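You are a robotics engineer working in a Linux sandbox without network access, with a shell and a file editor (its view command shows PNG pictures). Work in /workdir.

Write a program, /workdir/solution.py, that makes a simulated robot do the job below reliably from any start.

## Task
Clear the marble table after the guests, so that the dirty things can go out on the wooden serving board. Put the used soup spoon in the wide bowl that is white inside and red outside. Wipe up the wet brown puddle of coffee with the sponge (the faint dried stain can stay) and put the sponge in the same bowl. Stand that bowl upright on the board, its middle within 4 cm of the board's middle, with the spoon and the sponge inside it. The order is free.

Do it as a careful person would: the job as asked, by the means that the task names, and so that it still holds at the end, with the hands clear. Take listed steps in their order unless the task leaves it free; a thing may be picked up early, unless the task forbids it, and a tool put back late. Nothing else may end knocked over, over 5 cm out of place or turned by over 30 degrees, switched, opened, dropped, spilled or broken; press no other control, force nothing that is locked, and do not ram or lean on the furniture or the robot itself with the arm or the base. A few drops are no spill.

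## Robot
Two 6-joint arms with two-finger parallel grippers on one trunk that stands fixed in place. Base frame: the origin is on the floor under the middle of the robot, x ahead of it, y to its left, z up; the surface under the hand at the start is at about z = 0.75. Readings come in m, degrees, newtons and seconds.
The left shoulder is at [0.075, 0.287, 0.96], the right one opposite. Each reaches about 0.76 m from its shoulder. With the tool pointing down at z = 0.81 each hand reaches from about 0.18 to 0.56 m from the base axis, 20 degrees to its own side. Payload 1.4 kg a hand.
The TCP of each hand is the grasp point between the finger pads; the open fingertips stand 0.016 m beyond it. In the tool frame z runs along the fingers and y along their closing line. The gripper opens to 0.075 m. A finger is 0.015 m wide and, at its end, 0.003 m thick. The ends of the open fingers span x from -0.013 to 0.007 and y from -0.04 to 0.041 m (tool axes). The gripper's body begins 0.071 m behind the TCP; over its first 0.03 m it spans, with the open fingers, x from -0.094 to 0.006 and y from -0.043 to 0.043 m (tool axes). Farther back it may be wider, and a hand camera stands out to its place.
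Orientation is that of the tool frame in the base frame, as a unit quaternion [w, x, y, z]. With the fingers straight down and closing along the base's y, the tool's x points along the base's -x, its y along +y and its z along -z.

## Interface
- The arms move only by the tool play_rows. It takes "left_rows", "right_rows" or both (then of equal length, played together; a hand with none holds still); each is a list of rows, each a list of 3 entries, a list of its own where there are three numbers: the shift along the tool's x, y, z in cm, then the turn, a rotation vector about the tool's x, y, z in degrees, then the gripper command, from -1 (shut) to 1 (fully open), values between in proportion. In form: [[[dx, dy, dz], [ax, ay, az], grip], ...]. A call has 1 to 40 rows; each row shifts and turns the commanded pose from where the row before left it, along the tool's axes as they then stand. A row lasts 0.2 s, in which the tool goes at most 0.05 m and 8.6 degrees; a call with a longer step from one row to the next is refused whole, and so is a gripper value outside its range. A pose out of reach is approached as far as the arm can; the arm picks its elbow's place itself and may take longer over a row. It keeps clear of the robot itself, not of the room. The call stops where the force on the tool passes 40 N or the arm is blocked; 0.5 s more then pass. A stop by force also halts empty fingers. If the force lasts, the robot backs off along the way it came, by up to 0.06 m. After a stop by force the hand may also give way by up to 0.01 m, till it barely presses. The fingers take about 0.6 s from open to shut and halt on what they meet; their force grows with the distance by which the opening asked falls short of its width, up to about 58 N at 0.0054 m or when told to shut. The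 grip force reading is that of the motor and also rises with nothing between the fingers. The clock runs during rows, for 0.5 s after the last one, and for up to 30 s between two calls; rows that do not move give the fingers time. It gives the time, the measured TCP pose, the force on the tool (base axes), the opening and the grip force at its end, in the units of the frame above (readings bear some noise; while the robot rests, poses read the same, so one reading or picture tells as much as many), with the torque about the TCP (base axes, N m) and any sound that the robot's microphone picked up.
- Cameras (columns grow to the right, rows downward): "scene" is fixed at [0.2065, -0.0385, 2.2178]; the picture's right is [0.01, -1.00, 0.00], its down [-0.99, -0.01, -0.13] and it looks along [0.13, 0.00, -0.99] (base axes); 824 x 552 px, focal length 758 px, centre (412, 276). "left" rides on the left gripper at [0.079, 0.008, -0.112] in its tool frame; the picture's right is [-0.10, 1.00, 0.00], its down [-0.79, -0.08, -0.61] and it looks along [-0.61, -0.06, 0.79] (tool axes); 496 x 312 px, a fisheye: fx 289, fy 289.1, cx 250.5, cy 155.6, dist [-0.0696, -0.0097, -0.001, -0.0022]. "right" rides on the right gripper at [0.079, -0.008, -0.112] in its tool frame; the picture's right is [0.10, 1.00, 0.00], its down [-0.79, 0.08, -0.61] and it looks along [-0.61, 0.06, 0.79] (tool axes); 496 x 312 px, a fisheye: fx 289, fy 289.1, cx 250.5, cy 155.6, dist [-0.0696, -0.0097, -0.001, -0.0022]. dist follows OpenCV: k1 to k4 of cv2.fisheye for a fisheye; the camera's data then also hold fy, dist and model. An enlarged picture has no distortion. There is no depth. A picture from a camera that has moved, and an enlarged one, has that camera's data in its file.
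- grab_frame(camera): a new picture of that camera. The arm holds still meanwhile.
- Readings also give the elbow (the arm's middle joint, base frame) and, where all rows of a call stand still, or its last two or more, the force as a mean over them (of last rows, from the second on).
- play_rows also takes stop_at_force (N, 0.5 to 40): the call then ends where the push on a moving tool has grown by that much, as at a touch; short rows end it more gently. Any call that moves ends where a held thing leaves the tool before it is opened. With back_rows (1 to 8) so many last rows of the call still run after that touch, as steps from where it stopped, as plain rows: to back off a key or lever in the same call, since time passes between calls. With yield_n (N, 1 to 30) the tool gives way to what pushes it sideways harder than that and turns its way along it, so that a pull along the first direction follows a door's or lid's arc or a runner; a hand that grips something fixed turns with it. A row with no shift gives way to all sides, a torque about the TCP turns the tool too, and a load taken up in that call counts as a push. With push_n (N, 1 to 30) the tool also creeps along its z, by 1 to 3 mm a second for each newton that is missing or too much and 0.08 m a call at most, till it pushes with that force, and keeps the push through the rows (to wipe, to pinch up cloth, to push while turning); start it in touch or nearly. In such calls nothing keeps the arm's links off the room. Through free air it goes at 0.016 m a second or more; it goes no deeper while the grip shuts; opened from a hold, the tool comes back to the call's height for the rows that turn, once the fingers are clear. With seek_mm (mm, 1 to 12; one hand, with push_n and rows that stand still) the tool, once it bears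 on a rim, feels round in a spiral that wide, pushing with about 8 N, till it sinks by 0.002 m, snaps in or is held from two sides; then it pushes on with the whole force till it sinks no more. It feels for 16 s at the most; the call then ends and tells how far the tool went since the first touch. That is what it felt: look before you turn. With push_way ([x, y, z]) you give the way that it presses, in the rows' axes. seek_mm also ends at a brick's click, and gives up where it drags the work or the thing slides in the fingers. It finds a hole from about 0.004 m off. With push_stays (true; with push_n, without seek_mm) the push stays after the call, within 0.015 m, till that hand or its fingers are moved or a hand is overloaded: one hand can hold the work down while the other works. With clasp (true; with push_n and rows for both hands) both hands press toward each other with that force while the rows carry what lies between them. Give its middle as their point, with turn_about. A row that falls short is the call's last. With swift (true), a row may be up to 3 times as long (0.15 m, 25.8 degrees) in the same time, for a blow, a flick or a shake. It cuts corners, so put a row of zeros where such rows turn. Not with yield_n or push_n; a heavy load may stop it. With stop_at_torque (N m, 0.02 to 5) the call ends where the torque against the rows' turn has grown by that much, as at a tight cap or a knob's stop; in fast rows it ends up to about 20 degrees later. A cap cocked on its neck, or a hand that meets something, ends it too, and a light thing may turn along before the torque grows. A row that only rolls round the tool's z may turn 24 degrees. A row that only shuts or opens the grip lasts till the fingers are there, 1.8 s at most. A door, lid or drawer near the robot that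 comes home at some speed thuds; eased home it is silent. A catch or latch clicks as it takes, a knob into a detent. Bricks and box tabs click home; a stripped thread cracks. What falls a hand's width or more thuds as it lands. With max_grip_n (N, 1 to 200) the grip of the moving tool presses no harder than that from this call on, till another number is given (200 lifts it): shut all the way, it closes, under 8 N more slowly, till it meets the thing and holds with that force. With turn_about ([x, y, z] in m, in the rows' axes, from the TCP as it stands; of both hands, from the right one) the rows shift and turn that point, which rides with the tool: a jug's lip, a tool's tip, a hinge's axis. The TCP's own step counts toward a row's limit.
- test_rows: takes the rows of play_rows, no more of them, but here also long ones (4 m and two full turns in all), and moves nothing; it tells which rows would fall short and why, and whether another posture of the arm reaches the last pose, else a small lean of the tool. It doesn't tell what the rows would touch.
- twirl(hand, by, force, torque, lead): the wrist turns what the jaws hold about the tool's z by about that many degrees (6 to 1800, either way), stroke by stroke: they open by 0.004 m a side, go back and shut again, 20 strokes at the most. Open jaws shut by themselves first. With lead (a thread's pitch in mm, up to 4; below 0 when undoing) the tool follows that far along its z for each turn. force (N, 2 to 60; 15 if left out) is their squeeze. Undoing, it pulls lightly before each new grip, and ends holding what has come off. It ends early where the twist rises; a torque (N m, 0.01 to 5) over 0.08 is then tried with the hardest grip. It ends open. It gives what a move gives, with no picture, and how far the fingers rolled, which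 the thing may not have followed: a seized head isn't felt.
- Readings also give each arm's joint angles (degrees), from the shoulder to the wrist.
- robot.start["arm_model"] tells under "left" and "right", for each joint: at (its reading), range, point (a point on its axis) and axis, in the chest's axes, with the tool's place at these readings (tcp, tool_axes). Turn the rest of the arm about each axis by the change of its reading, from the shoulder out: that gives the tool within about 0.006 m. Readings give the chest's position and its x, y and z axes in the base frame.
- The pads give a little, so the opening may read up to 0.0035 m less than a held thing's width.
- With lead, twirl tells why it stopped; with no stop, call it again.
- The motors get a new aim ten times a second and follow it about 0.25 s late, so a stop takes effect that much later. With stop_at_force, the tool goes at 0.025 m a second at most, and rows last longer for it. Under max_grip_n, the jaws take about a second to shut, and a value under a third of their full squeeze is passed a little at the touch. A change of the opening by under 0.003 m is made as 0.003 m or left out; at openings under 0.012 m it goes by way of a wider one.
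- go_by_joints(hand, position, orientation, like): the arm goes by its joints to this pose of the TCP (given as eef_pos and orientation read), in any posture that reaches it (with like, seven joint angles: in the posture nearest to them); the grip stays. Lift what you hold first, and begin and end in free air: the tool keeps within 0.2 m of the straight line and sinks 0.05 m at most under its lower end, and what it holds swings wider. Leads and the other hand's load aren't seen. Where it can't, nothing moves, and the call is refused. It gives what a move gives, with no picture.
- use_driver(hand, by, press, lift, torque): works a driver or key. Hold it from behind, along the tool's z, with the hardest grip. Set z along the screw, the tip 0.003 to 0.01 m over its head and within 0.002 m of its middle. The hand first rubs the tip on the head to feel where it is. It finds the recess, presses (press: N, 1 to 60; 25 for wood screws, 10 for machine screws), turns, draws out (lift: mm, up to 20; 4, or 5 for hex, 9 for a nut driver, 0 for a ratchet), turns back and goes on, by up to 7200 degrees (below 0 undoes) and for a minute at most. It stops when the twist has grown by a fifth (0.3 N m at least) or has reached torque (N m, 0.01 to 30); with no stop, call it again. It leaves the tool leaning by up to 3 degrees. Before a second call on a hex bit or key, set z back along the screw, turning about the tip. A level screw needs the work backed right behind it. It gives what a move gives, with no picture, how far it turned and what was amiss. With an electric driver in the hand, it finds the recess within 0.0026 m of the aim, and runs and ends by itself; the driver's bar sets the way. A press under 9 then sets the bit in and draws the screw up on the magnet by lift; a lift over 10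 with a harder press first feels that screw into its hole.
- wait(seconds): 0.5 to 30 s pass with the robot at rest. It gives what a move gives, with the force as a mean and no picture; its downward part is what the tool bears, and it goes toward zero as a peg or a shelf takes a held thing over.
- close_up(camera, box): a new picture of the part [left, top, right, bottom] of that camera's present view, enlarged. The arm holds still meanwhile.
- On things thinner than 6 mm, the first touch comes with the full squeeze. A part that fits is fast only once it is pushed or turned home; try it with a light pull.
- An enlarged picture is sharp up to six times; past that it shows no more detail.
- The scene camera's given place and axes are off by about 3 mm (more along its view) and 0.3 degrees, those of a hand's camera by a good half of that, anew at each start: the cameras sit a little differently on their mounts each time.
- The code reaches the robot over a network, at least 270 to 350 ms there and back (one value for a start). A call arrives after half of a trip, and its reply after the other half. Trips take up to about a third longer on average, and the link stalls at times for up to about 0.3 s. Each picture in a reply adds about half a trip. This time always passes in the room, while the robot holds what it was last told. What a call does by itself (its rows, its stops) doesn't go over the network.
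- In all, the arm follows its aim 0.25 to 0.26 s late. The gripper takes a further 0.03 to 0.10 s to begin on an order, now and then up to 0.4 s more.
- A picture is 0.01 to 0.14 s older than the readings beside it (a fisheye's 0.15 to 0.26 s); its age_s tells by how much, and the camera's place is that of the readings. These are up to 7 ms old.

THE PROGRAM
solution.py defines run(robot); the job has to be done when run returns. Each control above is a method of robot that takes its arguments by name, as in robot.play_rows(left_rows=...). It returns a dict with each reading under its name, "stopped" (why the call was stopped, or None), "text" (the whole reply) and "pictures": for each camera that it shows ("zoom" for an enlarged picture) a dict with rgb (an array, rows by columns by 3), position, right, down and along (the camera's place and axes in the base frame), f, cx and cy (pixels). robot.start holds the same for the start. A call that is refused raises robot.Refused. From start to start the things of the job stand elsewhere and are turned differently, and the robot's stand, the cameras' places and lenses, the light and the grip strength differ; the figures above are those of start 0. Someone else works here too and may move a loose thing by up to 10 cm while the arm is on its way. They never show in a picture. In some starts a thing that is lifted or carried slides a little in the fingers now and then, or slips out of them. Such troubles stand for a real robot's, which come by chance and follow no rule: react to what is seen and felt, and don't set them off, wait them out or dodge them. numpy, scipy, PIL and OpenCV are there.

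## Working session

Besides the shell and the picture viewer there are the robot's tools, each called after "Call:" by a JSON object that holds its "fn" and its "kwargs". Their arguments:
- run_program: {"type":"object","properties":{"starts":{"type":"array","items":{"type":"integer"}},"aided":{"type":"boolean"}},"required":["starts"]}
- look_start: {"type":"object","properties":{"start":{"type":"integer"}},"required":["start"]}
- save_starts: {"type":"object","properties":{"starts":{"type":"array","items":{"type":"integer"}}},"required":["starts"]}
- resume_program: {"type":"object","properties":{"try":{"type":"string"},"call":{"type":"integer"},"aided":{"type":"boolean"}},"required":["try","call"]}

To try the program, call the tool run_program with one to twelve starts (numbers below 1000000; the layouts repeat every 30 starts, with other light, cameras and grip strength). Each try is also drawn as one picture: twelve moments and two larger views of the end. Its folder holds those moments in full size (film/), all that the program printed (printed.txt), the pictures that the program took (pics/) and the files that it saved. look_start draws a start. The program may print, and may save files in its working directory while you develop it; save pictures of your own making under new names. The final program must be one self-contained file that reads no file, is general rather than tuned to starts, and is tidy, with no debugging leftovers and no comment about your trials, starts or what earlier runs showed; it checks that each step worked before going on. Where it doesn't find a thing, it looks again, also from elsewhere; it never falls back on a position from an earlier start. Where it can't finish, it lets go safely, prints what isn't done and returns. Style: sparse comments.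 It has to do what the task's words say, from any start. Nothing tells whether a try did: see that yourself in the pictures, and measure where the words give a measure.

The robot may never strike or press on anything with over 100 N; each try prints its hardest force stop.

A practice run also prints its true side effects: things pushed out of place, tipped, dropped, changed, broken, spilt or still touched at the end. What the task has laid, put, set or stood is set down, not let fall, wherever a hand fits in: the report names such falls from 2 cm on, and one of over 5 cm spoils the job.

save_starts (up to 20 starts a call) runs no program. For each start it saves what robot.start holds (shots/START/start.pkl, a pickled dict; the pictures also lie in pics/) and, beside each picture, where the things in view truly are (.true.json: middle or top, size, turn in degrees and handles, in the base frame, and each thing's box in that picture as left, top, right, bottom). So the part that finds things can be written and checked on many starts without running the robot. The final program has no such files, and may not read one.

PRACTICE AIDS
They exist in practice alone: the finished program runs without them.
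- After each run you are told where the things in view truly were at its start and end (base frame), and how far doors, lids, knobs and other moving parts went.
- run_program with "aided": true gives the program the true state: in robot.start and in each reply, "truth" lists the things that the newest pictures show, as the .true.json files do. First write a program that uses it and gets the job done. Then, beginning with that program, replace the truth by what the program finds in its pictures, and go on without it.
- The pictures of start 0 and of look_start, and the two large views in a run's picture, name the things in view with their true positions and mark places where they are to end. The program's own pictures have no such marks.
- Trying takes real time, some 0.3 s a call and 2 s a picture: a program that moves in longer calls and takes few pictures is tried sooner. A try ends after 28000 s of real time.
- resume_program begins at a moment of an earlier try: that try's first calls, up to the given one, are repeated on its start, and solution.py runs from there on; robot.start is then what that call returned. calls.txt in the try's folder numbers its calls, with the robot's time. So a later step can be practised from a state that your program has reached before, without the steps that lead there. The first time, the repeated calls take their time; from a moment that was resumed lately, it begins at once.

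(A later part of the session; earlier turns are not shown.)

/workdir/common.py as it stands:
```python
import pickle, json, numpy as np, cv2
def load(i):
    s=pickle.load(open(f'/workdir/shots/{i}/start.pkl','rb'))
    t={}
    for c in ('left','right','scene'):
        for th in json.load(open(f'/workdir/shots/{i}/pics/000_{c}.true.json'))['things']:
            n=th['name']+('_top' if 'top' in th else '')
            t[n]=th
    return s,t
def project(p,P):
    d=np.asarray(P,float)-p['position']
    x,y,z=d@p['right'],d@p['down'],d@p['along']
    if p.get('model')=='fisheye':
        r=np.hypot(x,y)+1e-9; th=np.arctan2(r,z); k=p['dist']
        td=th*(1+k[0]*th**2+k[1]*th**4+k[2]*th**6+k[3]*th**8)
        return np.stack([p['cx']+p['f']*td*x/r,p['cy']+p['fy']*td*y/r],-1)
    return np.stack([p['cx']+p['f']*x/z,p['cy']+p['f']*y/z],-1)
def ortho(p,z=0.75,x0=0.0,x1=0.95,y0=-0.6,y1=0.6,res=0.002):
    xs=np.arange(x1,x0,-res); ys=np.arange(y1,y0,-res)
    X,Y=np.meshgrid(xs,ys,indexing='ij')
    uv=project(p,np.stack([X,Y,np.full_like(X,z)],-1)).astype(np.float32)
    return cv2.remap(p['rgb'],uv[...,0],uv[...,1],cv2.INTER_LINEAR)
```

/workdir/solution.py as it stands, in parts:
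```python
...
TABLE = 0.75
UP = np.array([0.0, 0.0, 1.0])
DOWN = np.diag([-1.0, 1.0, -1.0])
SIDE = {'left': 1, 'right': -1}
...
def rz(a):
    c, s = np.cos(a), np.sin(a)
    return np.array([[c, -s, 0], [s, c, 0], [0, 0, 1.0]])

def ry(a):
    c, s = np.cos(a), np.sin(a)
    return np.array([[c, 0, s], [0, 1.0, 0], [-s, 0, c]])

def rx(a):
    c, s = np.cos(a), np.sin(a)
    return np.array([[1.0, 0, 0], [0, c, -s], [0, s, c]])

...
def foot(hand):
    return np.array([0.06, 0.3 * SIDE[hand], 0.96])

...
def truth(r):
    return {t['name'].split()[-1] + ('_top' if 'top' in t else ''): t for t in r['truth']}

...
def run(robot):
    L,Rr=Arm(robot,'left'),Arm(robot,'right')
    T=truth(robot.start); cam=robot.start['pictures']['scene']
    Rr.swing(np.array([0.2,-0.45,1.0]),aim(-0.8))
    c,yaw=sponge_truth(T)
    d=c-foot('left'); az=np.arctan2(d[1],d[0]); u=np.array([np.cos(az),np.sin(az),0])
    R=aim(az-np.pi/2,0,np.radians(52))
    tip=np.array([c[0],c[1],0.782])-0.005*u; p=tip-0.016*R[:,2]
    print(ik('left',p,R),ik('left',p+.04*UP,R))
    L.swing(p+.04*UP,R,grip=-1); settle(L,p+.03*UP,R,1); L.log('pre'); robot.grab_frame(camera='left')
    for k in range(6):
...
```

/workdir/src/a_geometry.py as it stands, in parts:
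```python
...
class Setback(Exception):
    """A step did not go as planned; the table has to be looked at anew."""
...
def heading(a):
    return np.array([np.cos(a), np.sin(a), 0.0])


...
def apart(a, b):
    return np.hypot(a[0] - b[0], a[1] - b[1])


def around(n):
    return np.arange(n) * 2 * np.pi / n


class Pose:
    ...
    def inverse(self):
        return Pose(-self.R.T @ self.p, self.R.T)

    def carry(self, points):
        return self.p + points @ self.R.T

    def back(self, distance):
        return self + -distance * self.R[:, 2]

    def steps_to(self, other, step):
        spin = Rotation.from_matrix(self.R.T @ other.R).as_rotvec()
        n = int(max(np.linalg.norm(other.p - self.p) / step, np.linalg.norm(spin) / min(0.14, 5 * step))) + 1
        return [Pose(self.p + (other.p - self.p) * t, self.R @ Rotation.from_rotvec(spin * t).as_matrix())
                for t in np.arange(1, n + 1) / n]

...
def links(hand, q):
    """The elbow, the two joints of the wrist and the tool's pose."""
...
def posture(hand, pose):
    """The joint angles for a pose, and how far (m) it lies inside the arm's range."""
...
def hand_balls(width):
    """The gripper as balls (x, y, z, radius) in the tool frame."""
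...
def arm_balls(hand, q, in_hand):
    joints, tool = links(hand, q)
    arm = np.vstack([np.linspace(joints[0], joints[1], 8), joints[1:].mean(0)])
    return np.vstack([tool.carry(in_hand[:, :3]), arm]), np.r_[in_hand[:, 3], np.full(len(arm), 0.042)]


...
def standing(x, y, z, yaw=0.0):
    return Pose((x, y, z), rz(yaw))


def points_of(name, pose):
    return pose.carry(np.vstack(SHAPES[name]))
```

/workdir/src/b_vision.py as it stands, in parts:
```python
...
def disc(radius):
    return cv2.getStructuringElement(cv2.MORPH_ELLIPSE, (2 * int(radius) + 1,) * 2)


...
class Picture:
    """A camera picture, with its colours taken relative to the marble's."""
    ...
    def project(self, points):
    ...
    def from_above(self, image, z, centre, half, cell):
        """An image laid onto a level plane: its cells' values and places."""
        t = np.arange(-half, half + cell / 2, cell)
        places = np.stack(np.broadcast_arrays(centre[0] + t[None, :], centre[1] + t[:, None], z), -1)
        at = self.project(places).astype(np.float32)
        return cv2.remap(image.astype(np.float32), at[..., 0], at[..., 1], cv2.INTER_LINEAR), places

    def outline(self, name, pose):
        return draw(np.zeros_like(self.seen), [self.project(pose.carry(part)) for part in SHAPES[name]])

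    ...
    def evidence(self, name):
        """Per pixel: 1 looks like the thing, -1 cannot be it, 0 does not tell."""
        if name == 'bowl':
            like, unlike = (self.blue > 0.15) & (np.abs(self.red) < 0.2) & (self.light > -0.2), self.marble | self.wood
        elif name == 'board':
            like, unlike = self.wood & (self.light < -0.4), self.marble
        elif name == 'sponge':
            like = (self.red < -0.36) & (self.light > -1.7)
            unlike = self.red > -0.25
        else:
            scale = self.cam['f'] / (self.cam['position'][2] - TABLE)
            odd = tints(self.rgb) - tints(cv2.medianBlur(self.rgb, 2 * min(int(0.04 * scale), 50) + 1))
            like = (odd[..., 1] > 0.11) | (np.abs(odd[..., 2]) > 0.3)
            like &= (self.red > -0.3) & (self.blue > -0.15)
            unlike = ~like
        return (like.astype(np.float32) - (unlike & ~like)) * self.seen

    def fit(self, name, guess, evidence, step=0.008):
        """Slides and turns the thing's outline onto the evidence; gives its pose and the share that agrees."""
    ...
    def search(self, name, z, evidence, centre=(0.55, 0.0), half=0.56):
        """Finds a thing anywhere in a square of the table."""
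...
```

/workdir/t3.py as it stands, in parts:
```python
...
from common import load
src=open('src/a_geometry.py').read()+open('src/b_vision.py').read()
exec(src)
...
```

View /workdir/view/z.png

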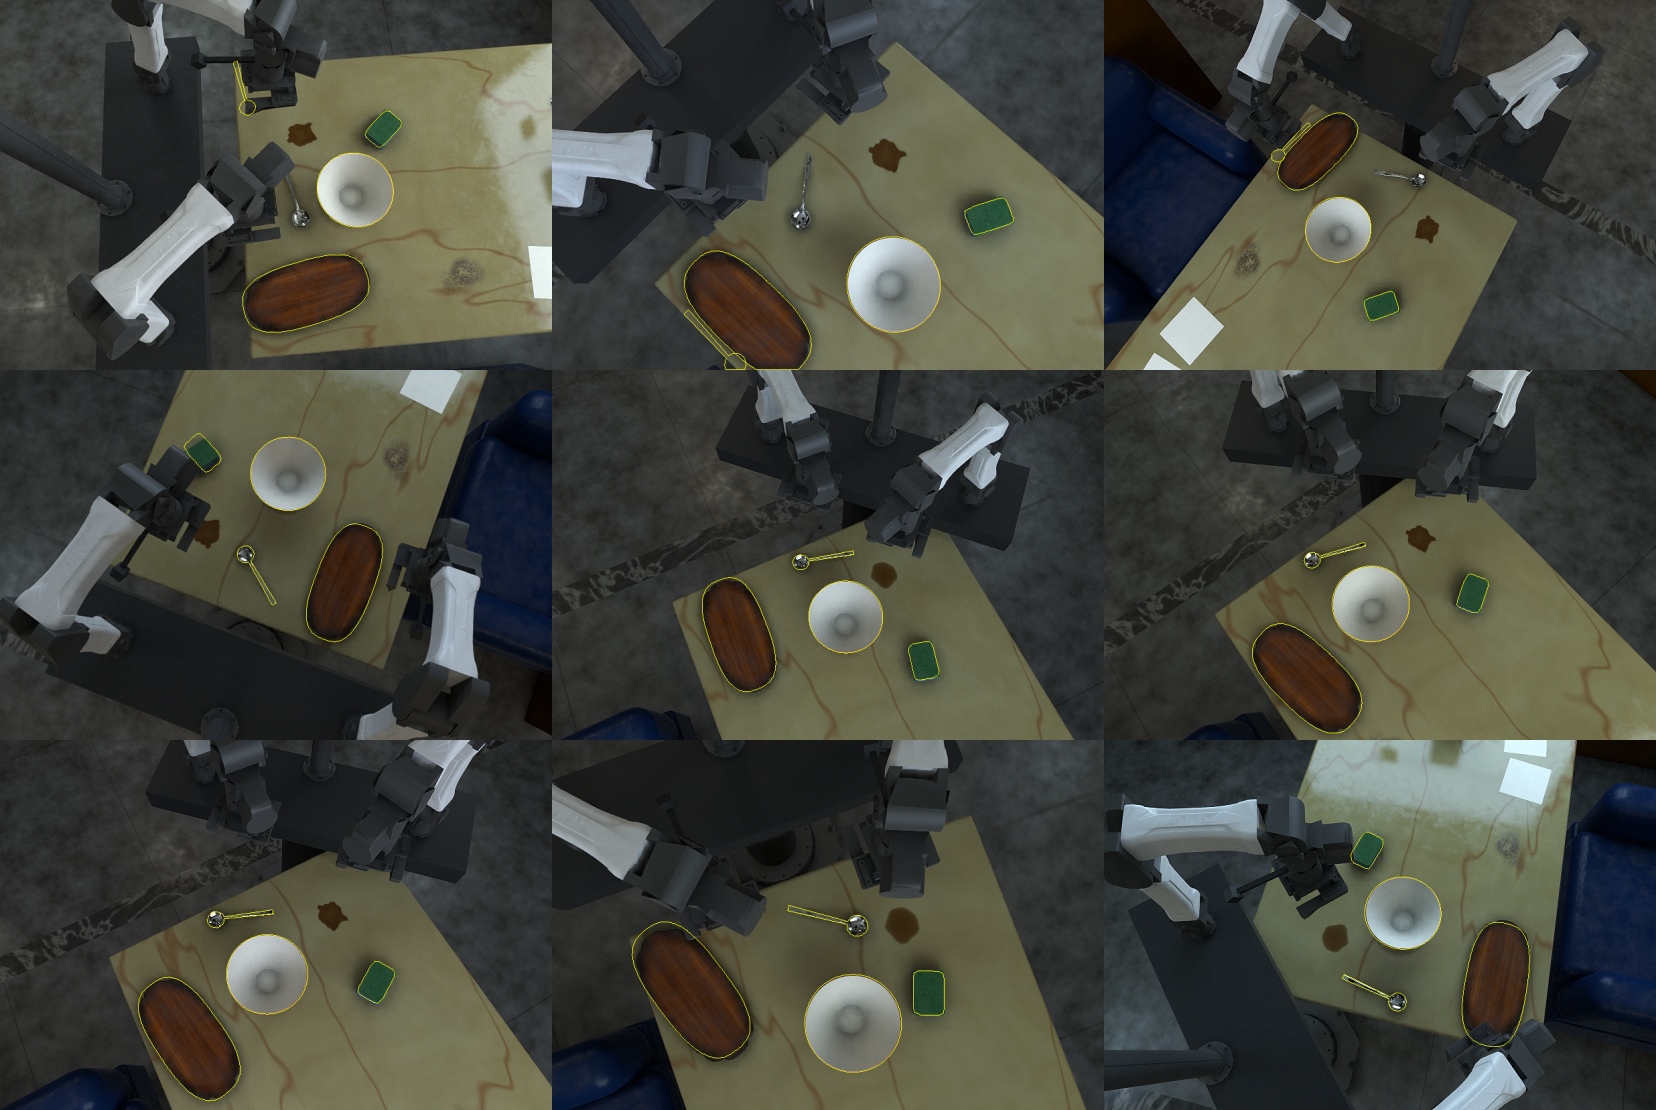

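```bash
cd /workdir && python3 - <<'E'
import re
s=open('src/b_vision.py').read()
s=s.replace("""            like &= (self.red > -0.3) & (self.blue > -0.15)
""","""            like &= (self.red > -0.3) & (self.blue > 0.08)
""")
s+='''
    def coffee(self, centre, half, covered):
        """The patches of coffee in a square of the table, largest first, each as its points."""
        brown = (self.red > 0.22) & (self.blue < -0.2) & (covered == 0)
        cell = half / 150
        plan, places = self.from_above(brown, TABLE, centre, half, cell)
        count, labels = cv2.connectedComponents((plan > 0.5).astype(np.uint8))
        patches = sorted((places[labels == k] for k in range(1, count)), key=len, reverse=True)
        return [(len(patch) * cell ** 2, patch) for patch in patches]
'''
open('src/b_vision.py','w').write(s)
E
cat > src/c_arm.py <<'E'


# ---------------------------------------------------------------- arms

class Obstacles:
    def __init__(self, things, without=()):
        self.tree = cKDTree(np.vstack([points_of(name, pose) for name, pose in things.items() if name not in without]
                                      + [np.zeros((1, 3))]))

    def gap(self, centres, radii):
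        trunk = np.linalg.norm(np.maximum(np.abs(centres) - (0.18, 0.37, 0.89), 0), axis=1)
        table = np.where(radii > 0.012, centres[:, 2] - TABLE, 1.0)
        return (np.min([self.tree.query(centres, distance_upper_bound=0.1)[0], trunk, table], 0) - radii).min()

    def ease(self, hand, pose, balls):
        """1 where the arm takes the pose with room to spare, 0 or less where it cannot."""
        q, margin = posture(hand, pose)
        if margin < 0:
            return margin - 2
        return min(margin / 0.04, self.gap(*arm_balls(hand, q, balls)) / 0.02, 1.0)


class Arm:
    """Moves one arm along goal poses, allowing for the give and the friction of its joints."""

    def __init__(self, robot, hand):
        self.robot, self.hand = robot, hand
        self.home = Pose((0.2, 0.45 * SIDE[hand], 1.0), rz(0.8 * SIDE[hand]) @ DOWN)
        self.opening, self.held, self.grasp = OPEN, None, None
        self.read(robot.start)
        self.restart()

    def read(self, reply):
        w, x, y, z = reply[self.hand + '_orientation']
        self.pose = Pose(reply[self.hand + '_eef_pos'], Rotation.from_quat([x, y, z, w]).as_matrix())
        self.width = reply[self.hand + '_width']

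    def restart(self):
        self.goal = self.sent = self.pose
        self.trim, self.load = np.zeros(6), 0.0

    def balls(self):
        return arm_balls(self.hand, posture(self.hand, self.pose)[0], hand_balls(self.width))

    def command(self, goal, load):
        q = posture(self.hand, goal)[0]
        if load:
            at = self.grasp.inverse().p if self.held else 0.016 * UP
            heights = [links(self.hand, q + dq)[1].carry(at)[2] for dq in np.vstack([np.eye(6) * 1e-3, np.zeros(6)])]
            q = q + load * (np.array(heights[:6]) - heights[6]) / 1e-3 / STIFFNESS
        return links(self.hand, q + self.trim)[1]

    def follow(self, goals, load=None, **options):
        load = self.load if load is None else load
        rows = []
        for goal, part in zip(goals, np.linspace(self.load, load, len(goals) + 1)[1:]):
            for pose in self.sent.steps_to(self.command(goal, part), 0.048):
                step = self.sent.inverse() @ pose
                rows.append([(100 * step.p).tolist(), Rotation.from_matrix(step.R).as_rotvec(degrees=True).tolist(),
                             2 * self.opening / OPEN - 1])
                self.sent = pose
        self.goal, self.load = goals[-1], load
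        for first in range(0, len(rows), 40):
            reply = self.robot.play_rows(**{self.hand + '_rows': rows[first:first + 40]}, **options)
            self.read(reply)
            if reply['stopped']:
                self.restart()
                raise Setback(f"the {self.hand} arm was stopped ({reply['stopped']})")

    def line(self, goal, step=0.015):
        self.follow(self.goal.steps_to(goal, step))

    def bear(self, load):
        """Takes up a weight (N) without moving; below zero, presses down."""
        self.follow([self.goal] * 5, load)

    def take_up_lag(self):
        """Adds the joints' present lag to the commands that follow; only for free air."""
        lag = posture(self.hand, self.goal)[0] - posture(self.hand, self.pose)[0]
        self.trim = np.clip(self.trim + lag, -0.12, 0.12)

    def jaws(self, opening, **options):
        self.opening = opening
        self.follow([self.goal], **options)

    def travel(self, goal, things, step=0.04):
        """Goes by the joints, raising the shoulder on the way as far as the things demand."""
        obstacles = Obstacles(things, [self.held])
        balls = hand_balls(max(self.width, self.opening))
        if self.held:
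            thing = points_of(self.held, self.grasp.inverse())[::2]
            balls = np.vstack([balls, np.column_stack([thing, np.full(len(thing), 0.003)])])
        qa, qb = posture(self.hand, self.goal)[0], posture(self.hand, goal)[0]
        t = np.linspace(0, 1, 25)[:, None]
        best = -np.inf
        for rise in np.arange(0, 0.75, 0.07):
            way = qa + (qb - qa) * (t * t * (3 - 2 * t)) - rise * np.sin(np.pi * t) * np.eye(6)[1]
            gaps = np.array([obstacles.gap(*arm_balls(self.hand, q, balls)) for q in way])
            spare = (gaps - np.minimum(0.03, np.minimum(gaps[0] + 0.1 * t, gaps[-1] + 0.1 * (1 - t))[:, 0])).min()
            if spare > best:
                best, path = spare, way
            if spare > -0.003:
                break
        if best < -0.025:
            raise Setback(f'no free way for the {self.hand} arm')
        poses = [links(self.hand, q)[1] for q in path]
        lengths = np.maximum(np.linalg.norm(np.diff([pose.p for pose in poses], axis=0), axis=1),
                             np.abs(np.diff(path, axis=0)).max(1) / 3)
        along = np.r_[0, np.cumsum(lengths)]
        marks = np.linspace(0, along[-1], int(along[-1] / step) + 2)[1:]
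        self.trim = np.zeros(6)
        self.follow([links(self.hand, q)[1] for q in np.transpose([np.interp(marks, along, q) for q in path.T])])

    def park(self, things):
        if np.linalg.norm(self.pose.p - self.home.p) > 0.03:
            self.travel(self.home, things)
            if np.linalg.norm(self.pose.p - self.sent.p) > 0.015:
                self.restart()
E
cat > src/d_plan.py <<'E'


# ---------------------------------------------------------------- planning

SPOON_JAWS, BOWL_JAWS = 0.05, 0.04
EASY = 0.45


def best_of(candidates):
    return max(candidates, key=lambda candidate: candidate[0], default=(-9.0,) + (None,) * 3)


def grasps_from_above(tip, pitches, leans=(0,)):
    """Tool poses in a thing's frame that close across its length, the fingertips at a point; with their slant."""
    for flip, pitch, lean in product((0, np.pi), np.radians(pitches), np.radians(leans)):
        R = rz(flip) @ ry(-pitch) @ rx(lean) @ DOWN
        yield Pose(tip, R).back(0.016), np.hypot(pitch, 2 * lean)


def pinch(azimuth, sign):
    out = heading(azimuth)
    z, x = -out * np.sin(WALL) - UP * np.cos(WALL), sign * np.cross(UP, out)
    return Pose(RIM_HEIGHT * UP + 0.093 * out + 0.02 * z + 0.008 * x, np.column_stack([x, np.cross(z, x), z]))


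def plan_bowl(things, place):
    """Hand, grasp in the bowl's frame, and the bowl's pose at its new place."""
    bowl, balls = things['bowl'], hand_balls(BOWL_JAWS)
    before = Obstacles(things, ['bowl'])
    after = Obstacles(things, ['bowl', 'spoon', 'sponge'])
    plans = []
    for hand, azimuth, sign in product(SIDE, around(24), (1, -1)):
        grasp = pinch(azimuth, sign)
        ease = min(before.ease(hand, (bowl @ grasp).back(d), balls) for d in (0, 0.06))
        for turn in np.radians(np.arange(-60, 61, 15)) if ease > 0 else ():
            there = standing(*place, bowl.yaw + turn)
            ways = [there @ grasp, there @ grasp + 0.05 * UP, bowl @ grasp + 0.06 * UP]
            twist = abs(posture(hand, ways[0])[0][5] - posture(hand, ways[2])[0][5])
            slant = sum(abs(posture(hand, pose)[0][4]) for pose in ways[1:])
            plans.append((min(ease, *(after.ease(hand, pose, balls) for pose in ways)) - 0.1 * (slant + twist),
                          hand, grasp, there))
    return best_of(plans)


def spoon_in_bowl(bowl, azimuth, roll):
    """The spoon with its head on the bowl's floor and its handle just over the rim."""
    R = rz(azimuth + np.pi) @ ry(np.radians(40)) @ rx(roll)
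    head = bowl.p + 0.03 * UP + 0.002 * heading(azimuth)
    return Pose(head - R @ (0.066, 0, 0.008), R)


def plan_spoon(things, bowl):
    """Hand, grasp in the spoon's frame, and the spoon's pose in the bowl."""
    lying, inside = Obstacles(things, ['spoon']), Obstacles({'bowl': bowl})
    wide, narrow = hand_balls(SPOON_JAWS), hand_balls(0.02)
    plans = []
    for hand, (grasp, slant) in product(SIDE, grasps_from_above((-0.02, 0, 0.001), (-20, -10, 0, 10, 20, 30))):
        ease = min(lying.ease(hand, things['spoon'] @ grasp + h * UP, wide) for h in (0, 0.05))
        for azimuth, roll in product(around(16), (0, -0.35, 0.35)) if ease > 0 else ():
            there = spoon_in_bowl(bowl, azimuth, roll)
            if posture(hand, there @ grasp)[1] > 0:
                ends = min(inside.ease(hand, there @ grasp + h * UP, narrow) for h in (0, 0.08))
                plans.append((min(ease, ends) - 0.2 * slant - 0.3 * abs(roll), hand, grasp, there))
    return best_of(plans)


def sponge_grasps(things, sponge, hands=tuple(SIDE)):
    obstacles, balls = Obstacles(things, ['sponge']), hand_balls(OPEN)
    for hand, (grasp, slant) in product(hands, grasps_from_above((0, 0, 0.011), (-15, 0, 15, 30))):
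        ease = min(obstacles.ease(hand, sponge @ grasp + h * UP, balls) for h in (0, 0.05))
        yield ease - 0.25 * slant, hand, grasp


def with_sponge(grasp, opening):
    sponge = points_of('sponge', grasp.inverse())[::3]
    return np.vstack([hand_balls(opening), np.column_stack([sponge, np.full(len(sponge), 0.003)])])


def plan_wipe(things, coffee, hand, grasp):
    """The sponge's poses at the corners of a zigzag that covers the coffee."""
    obstacles, balls = Obstacles(things, ['sponge']), with_sponge(grasp, 0.03)
    plans = []
    for yaw in around(24):
        local = coffee @ rz(yaw)
        low, high = local.min(0), local.max(0)
        middle, spread = (low[0] + high[0]) / 2, max((high[0] - low[0]) / 2 - 0.015, 0.008)
        lanes = np.linspace(middle - spread, middle + spread, int(2 * spread / 0.03) + 2)
        ends = [low[1] - 0.035, high[1] + 0.035]
        corners = [standing(*(rz(yaw) @ (a, b, TABLE)), yaw)
                   for k, a in enumerate(lanes) for b in ends[::-1 if k % 2 else 1]]
        twist = np.abs(posture(hand, corners[0] @ grasp)[0][4:]).sum()
        plans.append((min(obstacles.ease(hand, c @ grasp, balls) for c in corners) - 0.1 * twist, corners))
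    return best_of(plans)


def plan_sponge_in_bowl(things, hand, grasp):
    """The sponge's pose deep in the bowl, beside the spoon's handle."""
    bowl, spoon = things['bowl'], things.get('spoon')
    obstacles, balls = Obstacles(things, ['sponge']), hand_balls(0.06)
    handle = heading(spoon.yaw + np.pi) if spoon else np.zeros(3)
    outward = heading(np.arctan2(*(bowl.p - foot(hand))[1::-1]))
    plans = []
    for yaw, tilt in product(around(24), (0, 0.2, 0.4)):
        R = Rotation.from_rotvec(tilt * np.cross(outward, UP)).as_matrix() @ rz(yaw)
        there = Pose(bowl.p + 0.05 * UP - 0.012 * handle, R)
        ease = min(obstacles.ease(hand, there @ grasp + h * UP, balls) for h in (0.01, 0.07))
        plans.append((ease - 0.4 * tilt - 0.3 * abs(handle @ heading(yaw)), there))
    return best_of(plans)
E
cat > src/e_job.py <<'E'


# ---------------------------------------------------------------- the job

SURE = {'bowl': 0.5, 'board': 0.3, 'sponge': 0.55, 'spoon': 0.45}
BOWL_WEIGHT = 4.5


class Job:
    def __init__(self, robot):
        self.robot = robot
        self.arms = {hand: Arm(robot, hand) for hand in SIDE}
        self.things, self.inside = {}, set()
        self.spill, self.coffee, self.edge = None, None, None

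    def picture(self, camera):
        return Picture(self.robot.grab_frame(camera=camera)['pictures'][camera], self.arms.values())

    def enlarged(self, scene, point, half):
        corners = scene.project(point + np.array([[x, y, 0] for x, y in product((-half, half), repeat=2)]))
        box = np.clip([corners.min(0), corners.max(0)], 0, scene.rgb.shape[1::-1]).astype(int).ravel().tolist()
        return Picture(self.robot.close_up(camera='scene', box=box)['pictures']['zoom'], self.arms.values())

    def survey(self):
        for arm in self.arms.values():
            arm.park(self.things)
        scene = self.picture('scene')
        table = scene.table()
        things = {}
        for name in ('board', 'bowl', 'sponge'):
            pose, sure = scene.search(name, TABLE, scene.evidence(name) * table)
            if sure > SURE[name]:
                things[name] = pose
        if 'board' in things and 'bowl' in things and self.support(things, things['bowl']) > TABLE:
            things['bowl'] = scene.fit('bowl', things['bowl'] + (BOARD_TOP - TABLE) * UP, scene.evidence('bowl'))[0]
        covered = np.maximum.reduce([cv2.dilate(scene.outline(*thing), disc(3)) for thing in things.items()])
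        pose, sure = scene.search('spoon', TABLE, scene.evidence('spoon') * table * (1 - covered))
        bowl = things['bowl']
        if sure > SURE['spoon']:
            things['spoon'] = pose
            self.inside.discard('spoon')
        elif 'spoon' in self.inside:
            things['spoon'] = self.things['spoon'] + (bowl.p - self.things['bowl'].p)
        if apart(things['sponge'].p, bowl.p) < 0.06:
            self.inside.add('sponge')
        self.things = things
        self.on_table = lambda p: scene.from_above(table, TABLE, p, 0.075, 0.015)[0].min() > 0.5
        if self.spill is None:
            area, patch = scene.coffee((0.5, 0.0), 0.45, covered | (1 - table))[0]
            self.spill = patch.mean(0)
        close = self.enlarged(scene, self.spill, 0.1)
        covered = np.maximum.reduce([cv2.dilate(close.outline(*thing), disc(12)) for thing in things.items()])
        patches = [patch for area, patch in close.coffee(self.spill, 0.12, covered) if area > 8e-6]
        self.coffee = np.vstack(patches) if patches else None
        self.enlarged(scene, bowl.p + 0.07 * UP, 0.11)

    @staticmethod
    def support(things, pose):
        if 'board' not in things:
            return TABLE
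        x, y, _ = things['board'].inverse().carry(pose.p)
        return BOARD_TOP if abs(x / 0.16) ** 2.8 + abs(y / 0.077) ** 2.8 < 1 else TABLE

    def look_again(self, name, camera, limit=0.03):
        """Where the thing is now; the step is given up if it has gone from its place."""
        picture = self.picture(camera)
        pose, sure = picture.fit(name, self.things[name], picture.evidence(name))
        if sure < 0.2 or apart(pose.p, self.things[name].p) > limit:
            raise Setback(f'the {name} is not where it was')
        self.things[name] = pose
        return pose

    def close_on(self, arm, name, grasp, force, widths):
        arm.jaws(0.0, max_grip_n=force)
        if not widths[0] < arm.width < widths[1]:
            raise Setback(f'the fingers missed the {name}')
        arm.held, arm.grasp = name, grasp

    def let_go(self, arm, opening, there):
        self.things[arm.held] = there
        arm.held = None
        arm.jaws(opening, max_grip_n=200)

    def move_bowl(self, place):
        ease, hand, grasp, there = plan_bowl(self.things, place)
        arm = self.arms[hand]
        arm.opening = BOWL_JAWS
        arm.travel((self.things['bowl'] @ grasp).back(0.09), self.things)
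        arm.line((self.things['bowl'] @ grasp).back(0.055))
        arm.take_up_lag()
        bowl = self.look_again('bowl', hand)
        arm.line((bowl @ grasp).back(0.05))
        arm.line(bowl @ grasp, 0.01)
        self.close_on(arm, 'bowl', grasp, 200, (0.003, 0.02))
        arm.bear(BOWL_WEIGHT)
        height = BOARD_TOP + 0.028
        arm.line(bowl @ grasp + (height - bowl.p[2]) * UP, 0.008)
        arm.take_up_lag()
        arm.line(arm.goal)
        arm.follow([pose @ grasp for pose in (bowl + (height - bowl.p[2]) * UP).steps_to(there + (height - there.p[2]) * UP, 0.015)])
        arm.take_up_lag()
        self.picture('scene')
        arm.line(there @ grasp + 0.005 * UP, 0.006)
        arm.trim = np.zeros(6)
        arm.follow([there @ grasp] * 6, 0.0)
        self.let_go(arm, BOWL_JAWS, there)
        arm.line(arm.goal.back(0.08))

    def put_spoon(self):
        ease, hand, grasp, there = plan_spoon(self.things, self.things['bowl'])
        arm = self.arms[hand]
        arm.opening = SPOON_JAWS
        arm.travel(self.things['spoon'] @ grasp + 0.07 * UP, self.things)
        arm.line(self.things['spoon'] @ grasp + 0.035 * UP)
        arm.take_up_lag()
        spoon = self.look_again('spoon', hand)
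        arm.line(spoon @ grasp + 0.015 * UP, 0.01)
        arm.take_up_lag()
        arm.line(spoon @ grasp - 0.003 * UP, 0.006)
        self.picture(hand)
        self.close_on(arm, 'spoon', grasp, 25, (0.0015, 0.016))
        arm.line(arm.goal + 0.04 * UP, 0.01)
        self.picture(hand)
        arm.travel(there @ grasp + 0.09 * UP, self.things, 0.025)
        arm.line(there @ grasp + 0.05 * UP)
        arm.take_up_lag()
        self.picture('scene')
        self.picture(hand)
        arm.line(there @ grasp + 0.015 * UP, 0.01)
        arm.take_up_lag()
        arm.line(there @ grasp, 0.005)
        self.picture(hand)
        self.let_go(arm, 0.028, there)
        self.inside.add('spoon')
        arm.line(arm.goal + 0.09 * UP)

    def take_sponge(self, hand, grasp):
        arm = self.arms[hand]
        arm.opening = OPEN
        arm.travel(self.things['sponge'] @ grasp + 0.08 * UP, self.things)
        arm.line(self.things['sponge'] @ grasp + 0.045 * UP)
        arm.take_up_lag()
        sponge = self.look_again('sponge', hand)
        arm.line(sponge @ grasp + 0.03 * UP, 0.01)
        arm.take_up_lag()
        sponge = self.look_again('sponge', hand, 0.015)
        arm.line(sponge @ grasp, 0.008)
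        self.picture(hand)
        self.close_on(arm, 'sponge', grasp, 12, (0.006, 0.062))
        arm.line(arm.goal + 0.035 * UP, 0.01)
        return arm

    def lay_sponge_aside(self, arm):
        """Lays the held sponge where the hand nearer to the bowl takes it most easily."""
        taker = min(SIDE, key=lambda hand: apart(foot(hand), self.things['bowl'].p))
        obstacles, balls = Obstacles(self.things, ['sponge']), with_sponge(arm.grasp, OPEN)
        plans = []
        for x, y in product(np.arange(0.3, 0.52, 0.04), np.arange(-0.12, 0.34, 0.04)):
            if apart((x, y), self.spill) > 0.12 and self.on_table((x, y)):
                for yaw in around(12):
                    there = standing(x, y, TABLE, yaw)
                    ease = obstacles.ease(arm.hand, there @ arm.grasp, balls)
                    if ease > EASY:
                        taking = best_of(sponge_grasps(self.things, there, [taker]))[0]
                        plans.append((min(ease, taking) - 0.3 * apart((x, y), arm.goal.p), there))
        there = best_of(plans)[1]
        arm.travel(there @ arm.grasp + 0.035 * UP, self.things, 0.025)
        arm.line(there @ arm.grasp + 0.015 * UP)
        arm.take_up_lag()
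        arm.line(there @ arm.grasp - 0.003 * UP, 0.006)
        self.let_go(arm, OPEN, there)
        arm.line(arm.goal + 0.06 * UP)

    def wipe(self):
        plans = [(min(ease, plan[0]), hand, grasp, plan[1])
                 for ease, hand, grasp in sponge_grasps(self.things, self.things['sponge']) if ease > EASY
                 for plan in [plan_wipe(self.things, self.coffee, hand, grasp)]]
        ease, hand, grasp, corners = best_of(plans)
        if ease < EASY:
            return self.draw_sponge_near()
        arm = self.take_sponge(hand, grasp)
        arm.travel(corners[0] @ grasp + 0.035 * UP, self.things, 0.025)
        arm.line(corners[0] @ grasp + 0.015 * UP)
        arm.take_up_lag()
        arm.line(corners[0] @ grasp, 0.006)
        arm.bear(-5.0)
        for corner in corners[1:]:
            arm.line(corner @ grasp, 0.012)
        arm.bear(0.0)
        arm.line(arm.goal + 0.035 * UP, 0.01)
        self.lay_sponge_aside(arm)

    def put_sponge(self):
        plans = [(min(ease, plan[0]), hand, grasp, plan[1])
                 for ease, hand, grasp in sponge_grasps(self.things, self.things['sponge']) if ease > EASY
                 for plan in [plan_sponge_in_bowl(self.things, hand, grasp)]]
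        ease, hand, grasp, there = best_of(plans)
        arm = self.take_sponge(hand, grasp)
        arm.travel(there @ grasp + 0.08 * UP, self.things, 0.025)
        arm.line(there @ grasp + 0.055 * UP)
        arm.take_up_lag()
        self.picture('scene')
        arm.line(there @ grasp, 0.008)
        self.picture(hand)
        self.let_go(arm, 0.068, there)
        self.picture(hand)
        arm.line(arm.goal + 0.08 * UP, 0.01)

    def draw_sponge_near(self):
        raise NotImplementedError

    def step(self):
        board, bowl = self.things['board'], self.things['bowl']
        if apart(board.p, bowl.p) > 0.02:
            self.move_bowl((*board.p[:2], BOARD_TOP))
        elif 'spoon' not in self.inside:
            self.put_spoon()
        elif self.coffee is not None:
            self.wipe()
        elif 'sponge' not in self.inside:
            self.put_sponge()
        else:
            return True


def run(robot):
    job = Job(robot)
    for _ in range(7):
        job.survey()
        if job.step():
            return
E
cat > src/z_spy.py <<'E'


# ---- development only
import pickle, inspect, time as _time
_run = run
class Spy:
    def __init__(self, robot):
        self._r = robot; self.start = robot.start; self.Refused = robot.Refused; self.n = 0; self.truth = {}; self.frames = []; self.t = 0; self.last = robot.start
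    def __getattr__(self, name):
        f = getattr(self._r, name)
        def call(**kw):
            r = f(**kw); self.n += 1; self.t = r.get('time', self.t)
            if 'time' in r: self.last = r
            if r.get('pictures'):
                self.truth = {t['name'].split()[-1] + ('_top' if 'top' in t else ''): t for t in r.get('truth', [])}
                who = [s.function for s in inspect.stack()[2:5]]
                self.frames.append(dict(n=self.n, who=who, cam=list(r['pictures'].values())[0], truth=self.truth, last={k: v for k, v in self.last.items() if k not in ('pictures', 'arm_model')},
                                        things={k: (v.p, v.R) for k, v in JOB.things.items()} if JOB else {}))
                print(f'#{self.n} pic {list(r["pictures"])[0]} {who[1]}', ' '.join(f'{k}{v["centre"]}' + (f't{v["tilt"]}y{v["yaw"]:.0f}' if 'tilt' in v else f'top{v.get("top_z")}') for k, v in self.truth.items() if 'centre' in v).replace(', ', ','))
            extra = {k: v for k, v in r.items() if 'sound' in k or 'heard' in k or 'short' in k}
            if extra: print('   !', extra)
            return r
        return call
JOB = None
def _wrap(cls, name, after):
    f = getattr(cls, name)
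    def g(self, *a, **k):
        try:
            out = f(self, *a, **k)
        except Setback as e:
            after(self, a, k, e); raise
        after(self, a, k, out); return out
    setattr(cls, name, g)
def _f(v, k=1, d=0): return '[' + ' '.join(f'{x * k:.{d}f}' for x in v) + ']'
def _moved(A, a, k, out):
    s = A.robot; who = [(x.function, x.lineno) for x in inspect.stack()[2:6] if x.function != 'g']
    e = Rotation.from_matrix(A.pose.R @ A.goal.R.T).as_rotvec(degrees=True)
    dq = np.degrees(posture(A.hand, A.pose)[0] - posture(A.hand, A.sent)[0])
    print(f'#{s.n} {s.t:.0f}s {A.hand[0]} {who[0][0]}<{who[1][0]} p{_f(A.pose.p, 1000)} err{_f(A.pose.p - A.goal.p, 1000)} rot{_f(e, 1, 1)} dq{_f(dq, 1, 1)} F{_f(s.last[A.hand + "_ft_force"])} w{A.width * 1000:.1f} g{s.last[A.hand + "_grip_force"]:.0f}', out or '')
_wrap(Arm, 'follow', _moved)
def _seen(J, a, k, out):
    print('== survey', {n: (_f(p.p, 1000), round(np.degrees(p.yaw))) for n, p in J.things.items()}, 'inside', J.inside, 'coffee', None if J.coffee is None else len(J.coffee))
_wrap(Job, 'survey', _seen)
def _fitted(P, a, k, out):
    if inspect.stack()[2].function != 'search':
        print(f'   fit {a[0]} {_f(out[0].p, 1000)} yaw {np.degrees(out[0].yaw):.0f} shift {_f(out[0].p - a[1].p, 1000)} sure {out[1]:.2f}')
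_wrap(Picture, 'fit', _fitted)
_init = Job.__init__
def _new(self, robot):
    global JOB
    _init(self, robot); JOB = self
Job.__init__ = _new
for _n in ('plan_bowl', 'plan_spoon'):
    def _mk(f, n):
        def g(*a):
            t = _time.process_time(); out = f(*a)
            print(f'-- {n} ease {out[0]:.2f} {out[1]} {_time.process_time() - t:.1f}s'); return out
        return g
    globals()[_n] = _mk(globals()[_n], _n)
def run(robot):
    s = Spy(robot)
    try:
        _run(s)
    finally:
        pickle.dump(s.frames, open('frames.pkl', 'wb'))
E
cat > build.sh <<'E'
#!/bin/bash
cd /workdir
if [ "$1" = final ]; then cat src/[a-e]_*.py > solution.py; else cat src/[a-e]_*.py src/z_spy.py > solution.py; fi
python3 -c "import solution"
E
chmod +x build.sh; ./build.sh; cat > t4.py <<'E'
import time
from common import load
exec(''.join(open(f'src/{f}.py').read() for f in ('a_geometry','b_vision','c_arm','d_plan')))
def things_of(i):
    s,t=load(i); T={}
    for name,key in (('bowl','noodle bowl'),('board','wooden serving board'),('sponge','sponge'),('spoon','soup spoon')):
        v=t[key]
        if name=='sponge':
            k=np.array(v['corners'])[:,:2]; d=max((k[1]-k[0],k[2]-k[1]),key=np.linalg.norm); y=np.arctan2(d[1],d[0])
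        else: y=np.radians(v['yaw'])
        T[name]=standing(*v['centre'][:2],TABLE,y if name!='bowl' else 0)
    return T
if __name__=='__main__':
  for i in range(20):
    T=things_of(i); t0=time.time()
    b=plan_bowl(T,(*T['board'].p[:2],BOARD_TOP))
    s0=plan_spoon(T,T['bowl'])
    g0=best_of(sponge_grasps(T,T['sponge']))
    T0=dict(T,spoon=s0[3]) if s0[3] else T
    p0=max(plan_sponge_in_bowl(T0,h,g)[0] for h in SIDE for g,_ in grasps_from_above((0,0,.011),(0,15,30)))
    T1=dict(T,bowl=standing(*T['board'].p[:2],BOARD_TOP))
    s1=plan_spoon(T1,T1['bowl'])
    g1=best_of(sponge_grasps(T1,T['sponge']))
    T1=dict(T1,spoon=s1[3]) if s1[3] else T1
    p1=max(plan_sponge_in_bowl(T1,h,g)[0] for h in SIDE for g,_ in grasps_from_above((0,0,.011),(0,15,30)))
    print(f"{i:2d} bowl {b[0]:.2f} {b[1]} | in place r{min(apart(foot(h),T['bowl'].p) for h in SIDE):.2f}: spoon {s0[0]:.2f} {s0[1]} spongegrasp {g0[0]:.2f} put {p0:.2f} | on board r{apart(foot('right'),T['board'].p):.2f}: spoon {s1[0]:.2f} {s1[1]} grasp {g1[0]:.2f} {g1[1]} put {p1:.2f} {time.time()-t0:.1f}s")
E
python3 t4.py
```

```text
 0 bowl 0.99 right | in place r0.61: spoon 0.08 left spongegrasp -2.14 put 0.71 | on board r0.47: spoon 0.84 right grasp -2.14 left put 0.82 0.6s
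 1 bowl 0.99 left | in place r0.64: spoon -0.61 right spongegrasp -2.09 put 0.55 | on board r0.39: spoon 0.84 right grasp -2.09 left put 0.88 0.6s
 2 bowl 1.00 right | in place r0.57: spoon 0.39 right spongegrasp -0.04 put 0.82 | on board r0.47: spoon 0.59 right grasp -0.04 left put 0.85 0.5s
 3 bowl 1.00 left | in place r0.58: spoon 0.57 left spongegrasp 0.43 put 0.81 | on board r0.36: spoon 0.75 right grasp 0.87 left put 0.82 0.6s
 4 bowl 0.99 right | in place r0.62: spoon -0.03 left spongegrasp -2.05 put 0.69 | on board r0.46: spoon 0.84 right grasp -2.05 left put 0.82 0.5s
 5 bowl 0.99 right | in place r0.65: spoon -0.61 left spongegrasp 0.57 put 0.53 | on board r0.50: spoon 0.75 right grasp 0.57 left put 0.82 0.5s
 6 bowl 0.99 right | in place r0.49: spoon 0.76 left spongegrasp 0.93 put 0.85 | on board r0.58: spoon 0.49 right grasp 0.93 left put 0.83 0.6s
 7 bowl 0.98 left | in place r0.57: spoon 0.17 left spongegrasp 0.87 put 0.84 | on board r0.37: spoon 0.78 right grasp 0.93 left put 0.82 0.6s
 8 bowl 0.98 right | in place r0.59: spoon 0.44 right spongegrasp 0.87 put 0.82 | on board r0.46: spoon 0.67 right grasp 0.87 left put 0.92 0.5s
 9 bowl 0.98 left | in place r0.56: spoon 0.57 right spongegrasp -2.06 put 0.82 | on board r0.35: spoon 0.84 right grasp -2.06 left put 0.88 0.7s
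10 bowl 1.00 right | in place r0.49: spoon 0.70 right spongegrasp -2.16 put 0.85 | on board r0.35: spoon 0.75 right grasp -2.16 right put 0.82 0.7s
11 bowl 0.99 right | in place r0.59: spoon 0.34 left spongegrasp 0.54 put 0.80 | on board r0.46: spoon 0.84 right grasp 0.54 left put 0.87 0.6s
12 bowl 0.94 right | in place r0.56: spoon 0.47 right spongegrasp 1.00 put 0.81 | on board r0.70: spoon -0.80 right grasp 1.00 left put 0.00 0.5s
13 bowl 0.99 left | in place r0.62: spoon -0.06 right spongegrasp 0.63 put 0.69 | on board r0.39: spoon 0.58 right grasp 0.63 left put 0.85 0.6s
14 bowl 0.99 right | in place r0.53: spoon 0.75 right spongegrasp 0.87 put 0.88 | on board r0.48: spoon 0.84 right grasp 0.87 left put 0.82 0.6s
15 bowl 1.00 right | in place r0.66: spoon -0.61 left spongegrasp -0.03 put 0.36 | on board r0.51: spoon 0.57 right grasp -0.03 left put 0.85 0.4s
16 bowl 0.99 right | in place r0.56: spoon 0.57 left spongegrasp -2.14 put 0.83 | on board r0.49: spoon 0.84 right grasp -2.14 left put 0.87 0.6s
17 bowl 0.99 left | in place r0.60: spoon 0.28 right spongegrasp -2.09 put 0.68 | on board r0.34: spoon 0.80 right grasp -2.09 left put 0.82 0.6s
18 bowl 0.98 right | in place r0.58: spoon 0.57 left spongegrasp 0.87 put 0.81 | on board r0.52: spoon 0.84 right grasp 0.93 left put 0.88 0.6s
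19 bowl 0.99 right | in place r0.57: spoon 0.57 left spongegrasp 0.93 put 0.82 | on board r0.35: spoon 0.80 right grasp 0.93 left put 0.82 0.7s
```

```bash
cd /workdir && python3 - <<'E'
s=open('src/d_plan.py').read()
s=s.replace("""            plans.append((min(ease, *(after.ease(hand, pose, balls) for pose in ways)) - 0.1 * (slant + twist),
                          hand, grasp, there))""","""            strain = 0.1 * (slant + twist) + 0.2 * (apart(foot(hand), bowl.p) + apart(foot(hand), place) - 1)
            plans.append((min(ease, *(after.ease(hand, pose, balls) for pose in ways)) - strain, hand, grasp, there))""")
open('src/d_plan.py','w').write(s)
E
./build.sh
```

```text
(no output)
```

Call:
{"fn": "run_program", "kwargs": {"starts": [7], "aided": true}}

```text
start 7: the program crashed; ended at 47 s after 24 calls; force stops 0; side effects: dish sponge was laid on the spill, not wiped over it; picture: runs/010_start7/film.png
truly, at the start (base frame, m): soup spoon middle [0.411, 0.025, 0.759], turned 90.0 degrees; noodle bowl middle [0.553, 0.024, 0.792], turned -8.0 degrees; sponge middle [0.533, 0.215, 0.766]; wooden serving board top [0.414, -0.205, 0.768], turned 171.0 degrees; wooden serving board middle [0.414, -0.205, 0.759], turned 171.0 degrees
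truly, at the end (base frame, m): soup spoon middle [0.411, 0.025, 0.759], turned 90.0 degrees; noodle bowl middle [0.435, -0.206, 0.81], turned -15.0 degrees; sponge middle [0.533, 0.215, 0.766]; wooden serving board top [0.409, -0.216, 0.768], turned 171.0 degrees; wooden serving board middle [0.409, -0.216, 0.759], turned 171.0 degrees
 F[-6 -6 2] w40.2 g0 
#11 22s r jaws<close_on p[486 -2 818] err[0 -0 -0] rot[-0.3 -0.0 0.1] dq[0.1 -0.6 0.5 0.6 0.0 -0.3] F[-3 -2 1] w11.7 g55 
#12 24s r bear<move_bowl p[489 1 822] err[4 4 4] rot[0.5 -1.3 0.0] dq[0.3 1.2 1.7 4.5 1.2 -0.8] F[-1 -2 -4] w11.7 g55 
#13 26s r line<move_bowl p[486 -2 851] err[1 0 -13] rot[-0.8 0.5 0.1] dq[0.2 3.1 1.7 4.8 1.4 -0.8] F[-0 0 -7] w11.7 g55 
#14 27s r line<move_bowl p[486 -2 866] err[0 0 2] rot[-0.0 -0.0 0.2] dq[0.2 3.0 1.5 5.1 1.5 -0.6] F[5 4 -7] w11.7 g55 
#15 32s r move_bowl<step p[364 -215 897] err[29 17 33] rot[4.2 -8.1 1.0] dq[0.2 0.6 -0.3 -0.7 2.0 -0.2] F[3 3 -2] w14.4 g55 
#16 pic scene step spoon[0.411,0.025,0.759]t0y90 bowl[0.423,-0.196,0.821]t27y-21 sponge[0.533,0.215,0.766]top0.782 board[0.409,-0.216,0.759]t0y171
#17 34s r line<move_bowl p[339 -236 850] err[4 -4 9] rot[-1.3 -1.9 -0.9] dq[0.4 -1.0 -0.6 -0.0 -0.2 0.1] F[-5 1 8] w10.5 g55 
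#18 36s r move_bowl<step p[346 -233 848] err[10 -1 12] rot[-0.5 -3.4 -0.6] dq[0.1 -1.0 -0.5 -1.4 -2.0 0.5] F[-2 -1 3] w10.5 g55 
#19 38s r jaws<let_go p[341 -230 843] err[6 2 7] rot[-0.2 -1.8 -0.0] dq[0.4 -0.5 -0.5 -0.6 -1.1 0.2] F[-1 0 3] w40.6 g0 
#20 40s r line<move_bowl p[293 -244 900] err[-0 -0 -4] rot[-0.1 0.5 0.1] dq[-0.3 0.7 0.4 -0.6 0.3 0.2] F[2 -2 -3] w40.6 g0 
#21 45s r travel<park p[199 -449 998] err[-1 1 -2] rot[-0.2 0.1 0.4] dq[0.2 -0.4 0.8 -0.5 -0.2 0.2] F[-2 3 -4] w40.6 g0 
#22 pic scene g spoon[0.411,0.025,0.759]t0y90 bowl[0.435,-0.206,0.81]t0y-15 sponge[0.533,0.215,0.766]top0.782 board[0.409,-0.216,0.759]t0y171
#23 pic zoom g spoon[0.411,0.025,0.759]t0y90 bowl[0.435,-0.206,0.81]t0y-15 sponge[0.533,0.215,0.766]top0.782 board[0.409,-0.216,0.759]t0y171
#24 pic zoom g spoon[0.411,0.025,0.759]t0y90 bowl[0.435,-0.206,0.81]t0y-15 sponge[0.533,0.215,0.766]top0.782 board[0.409,-0.216,0.759]t0y171
== survey {'bowl': ('[436 -205 750]', 0), 'sponge': ('[537 217 750]', 137), 'spoon': ('[416 26 750]', 91)} inside set() coffee 6025
Traceback (most recent call last):
  File "solution.py", line 811, in run
    _run(s)
    ~~~~^^^
  File "solution.py", line 747, in run
    if job.step():
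       ~~~~~~~~^^
  File "solution.py", line 730, in step
    board, bowl = self.things['board'], self.things['bowl']
                  ~~~~~~~~~~~^^^^^^^^^
KeyError: 'board'
```

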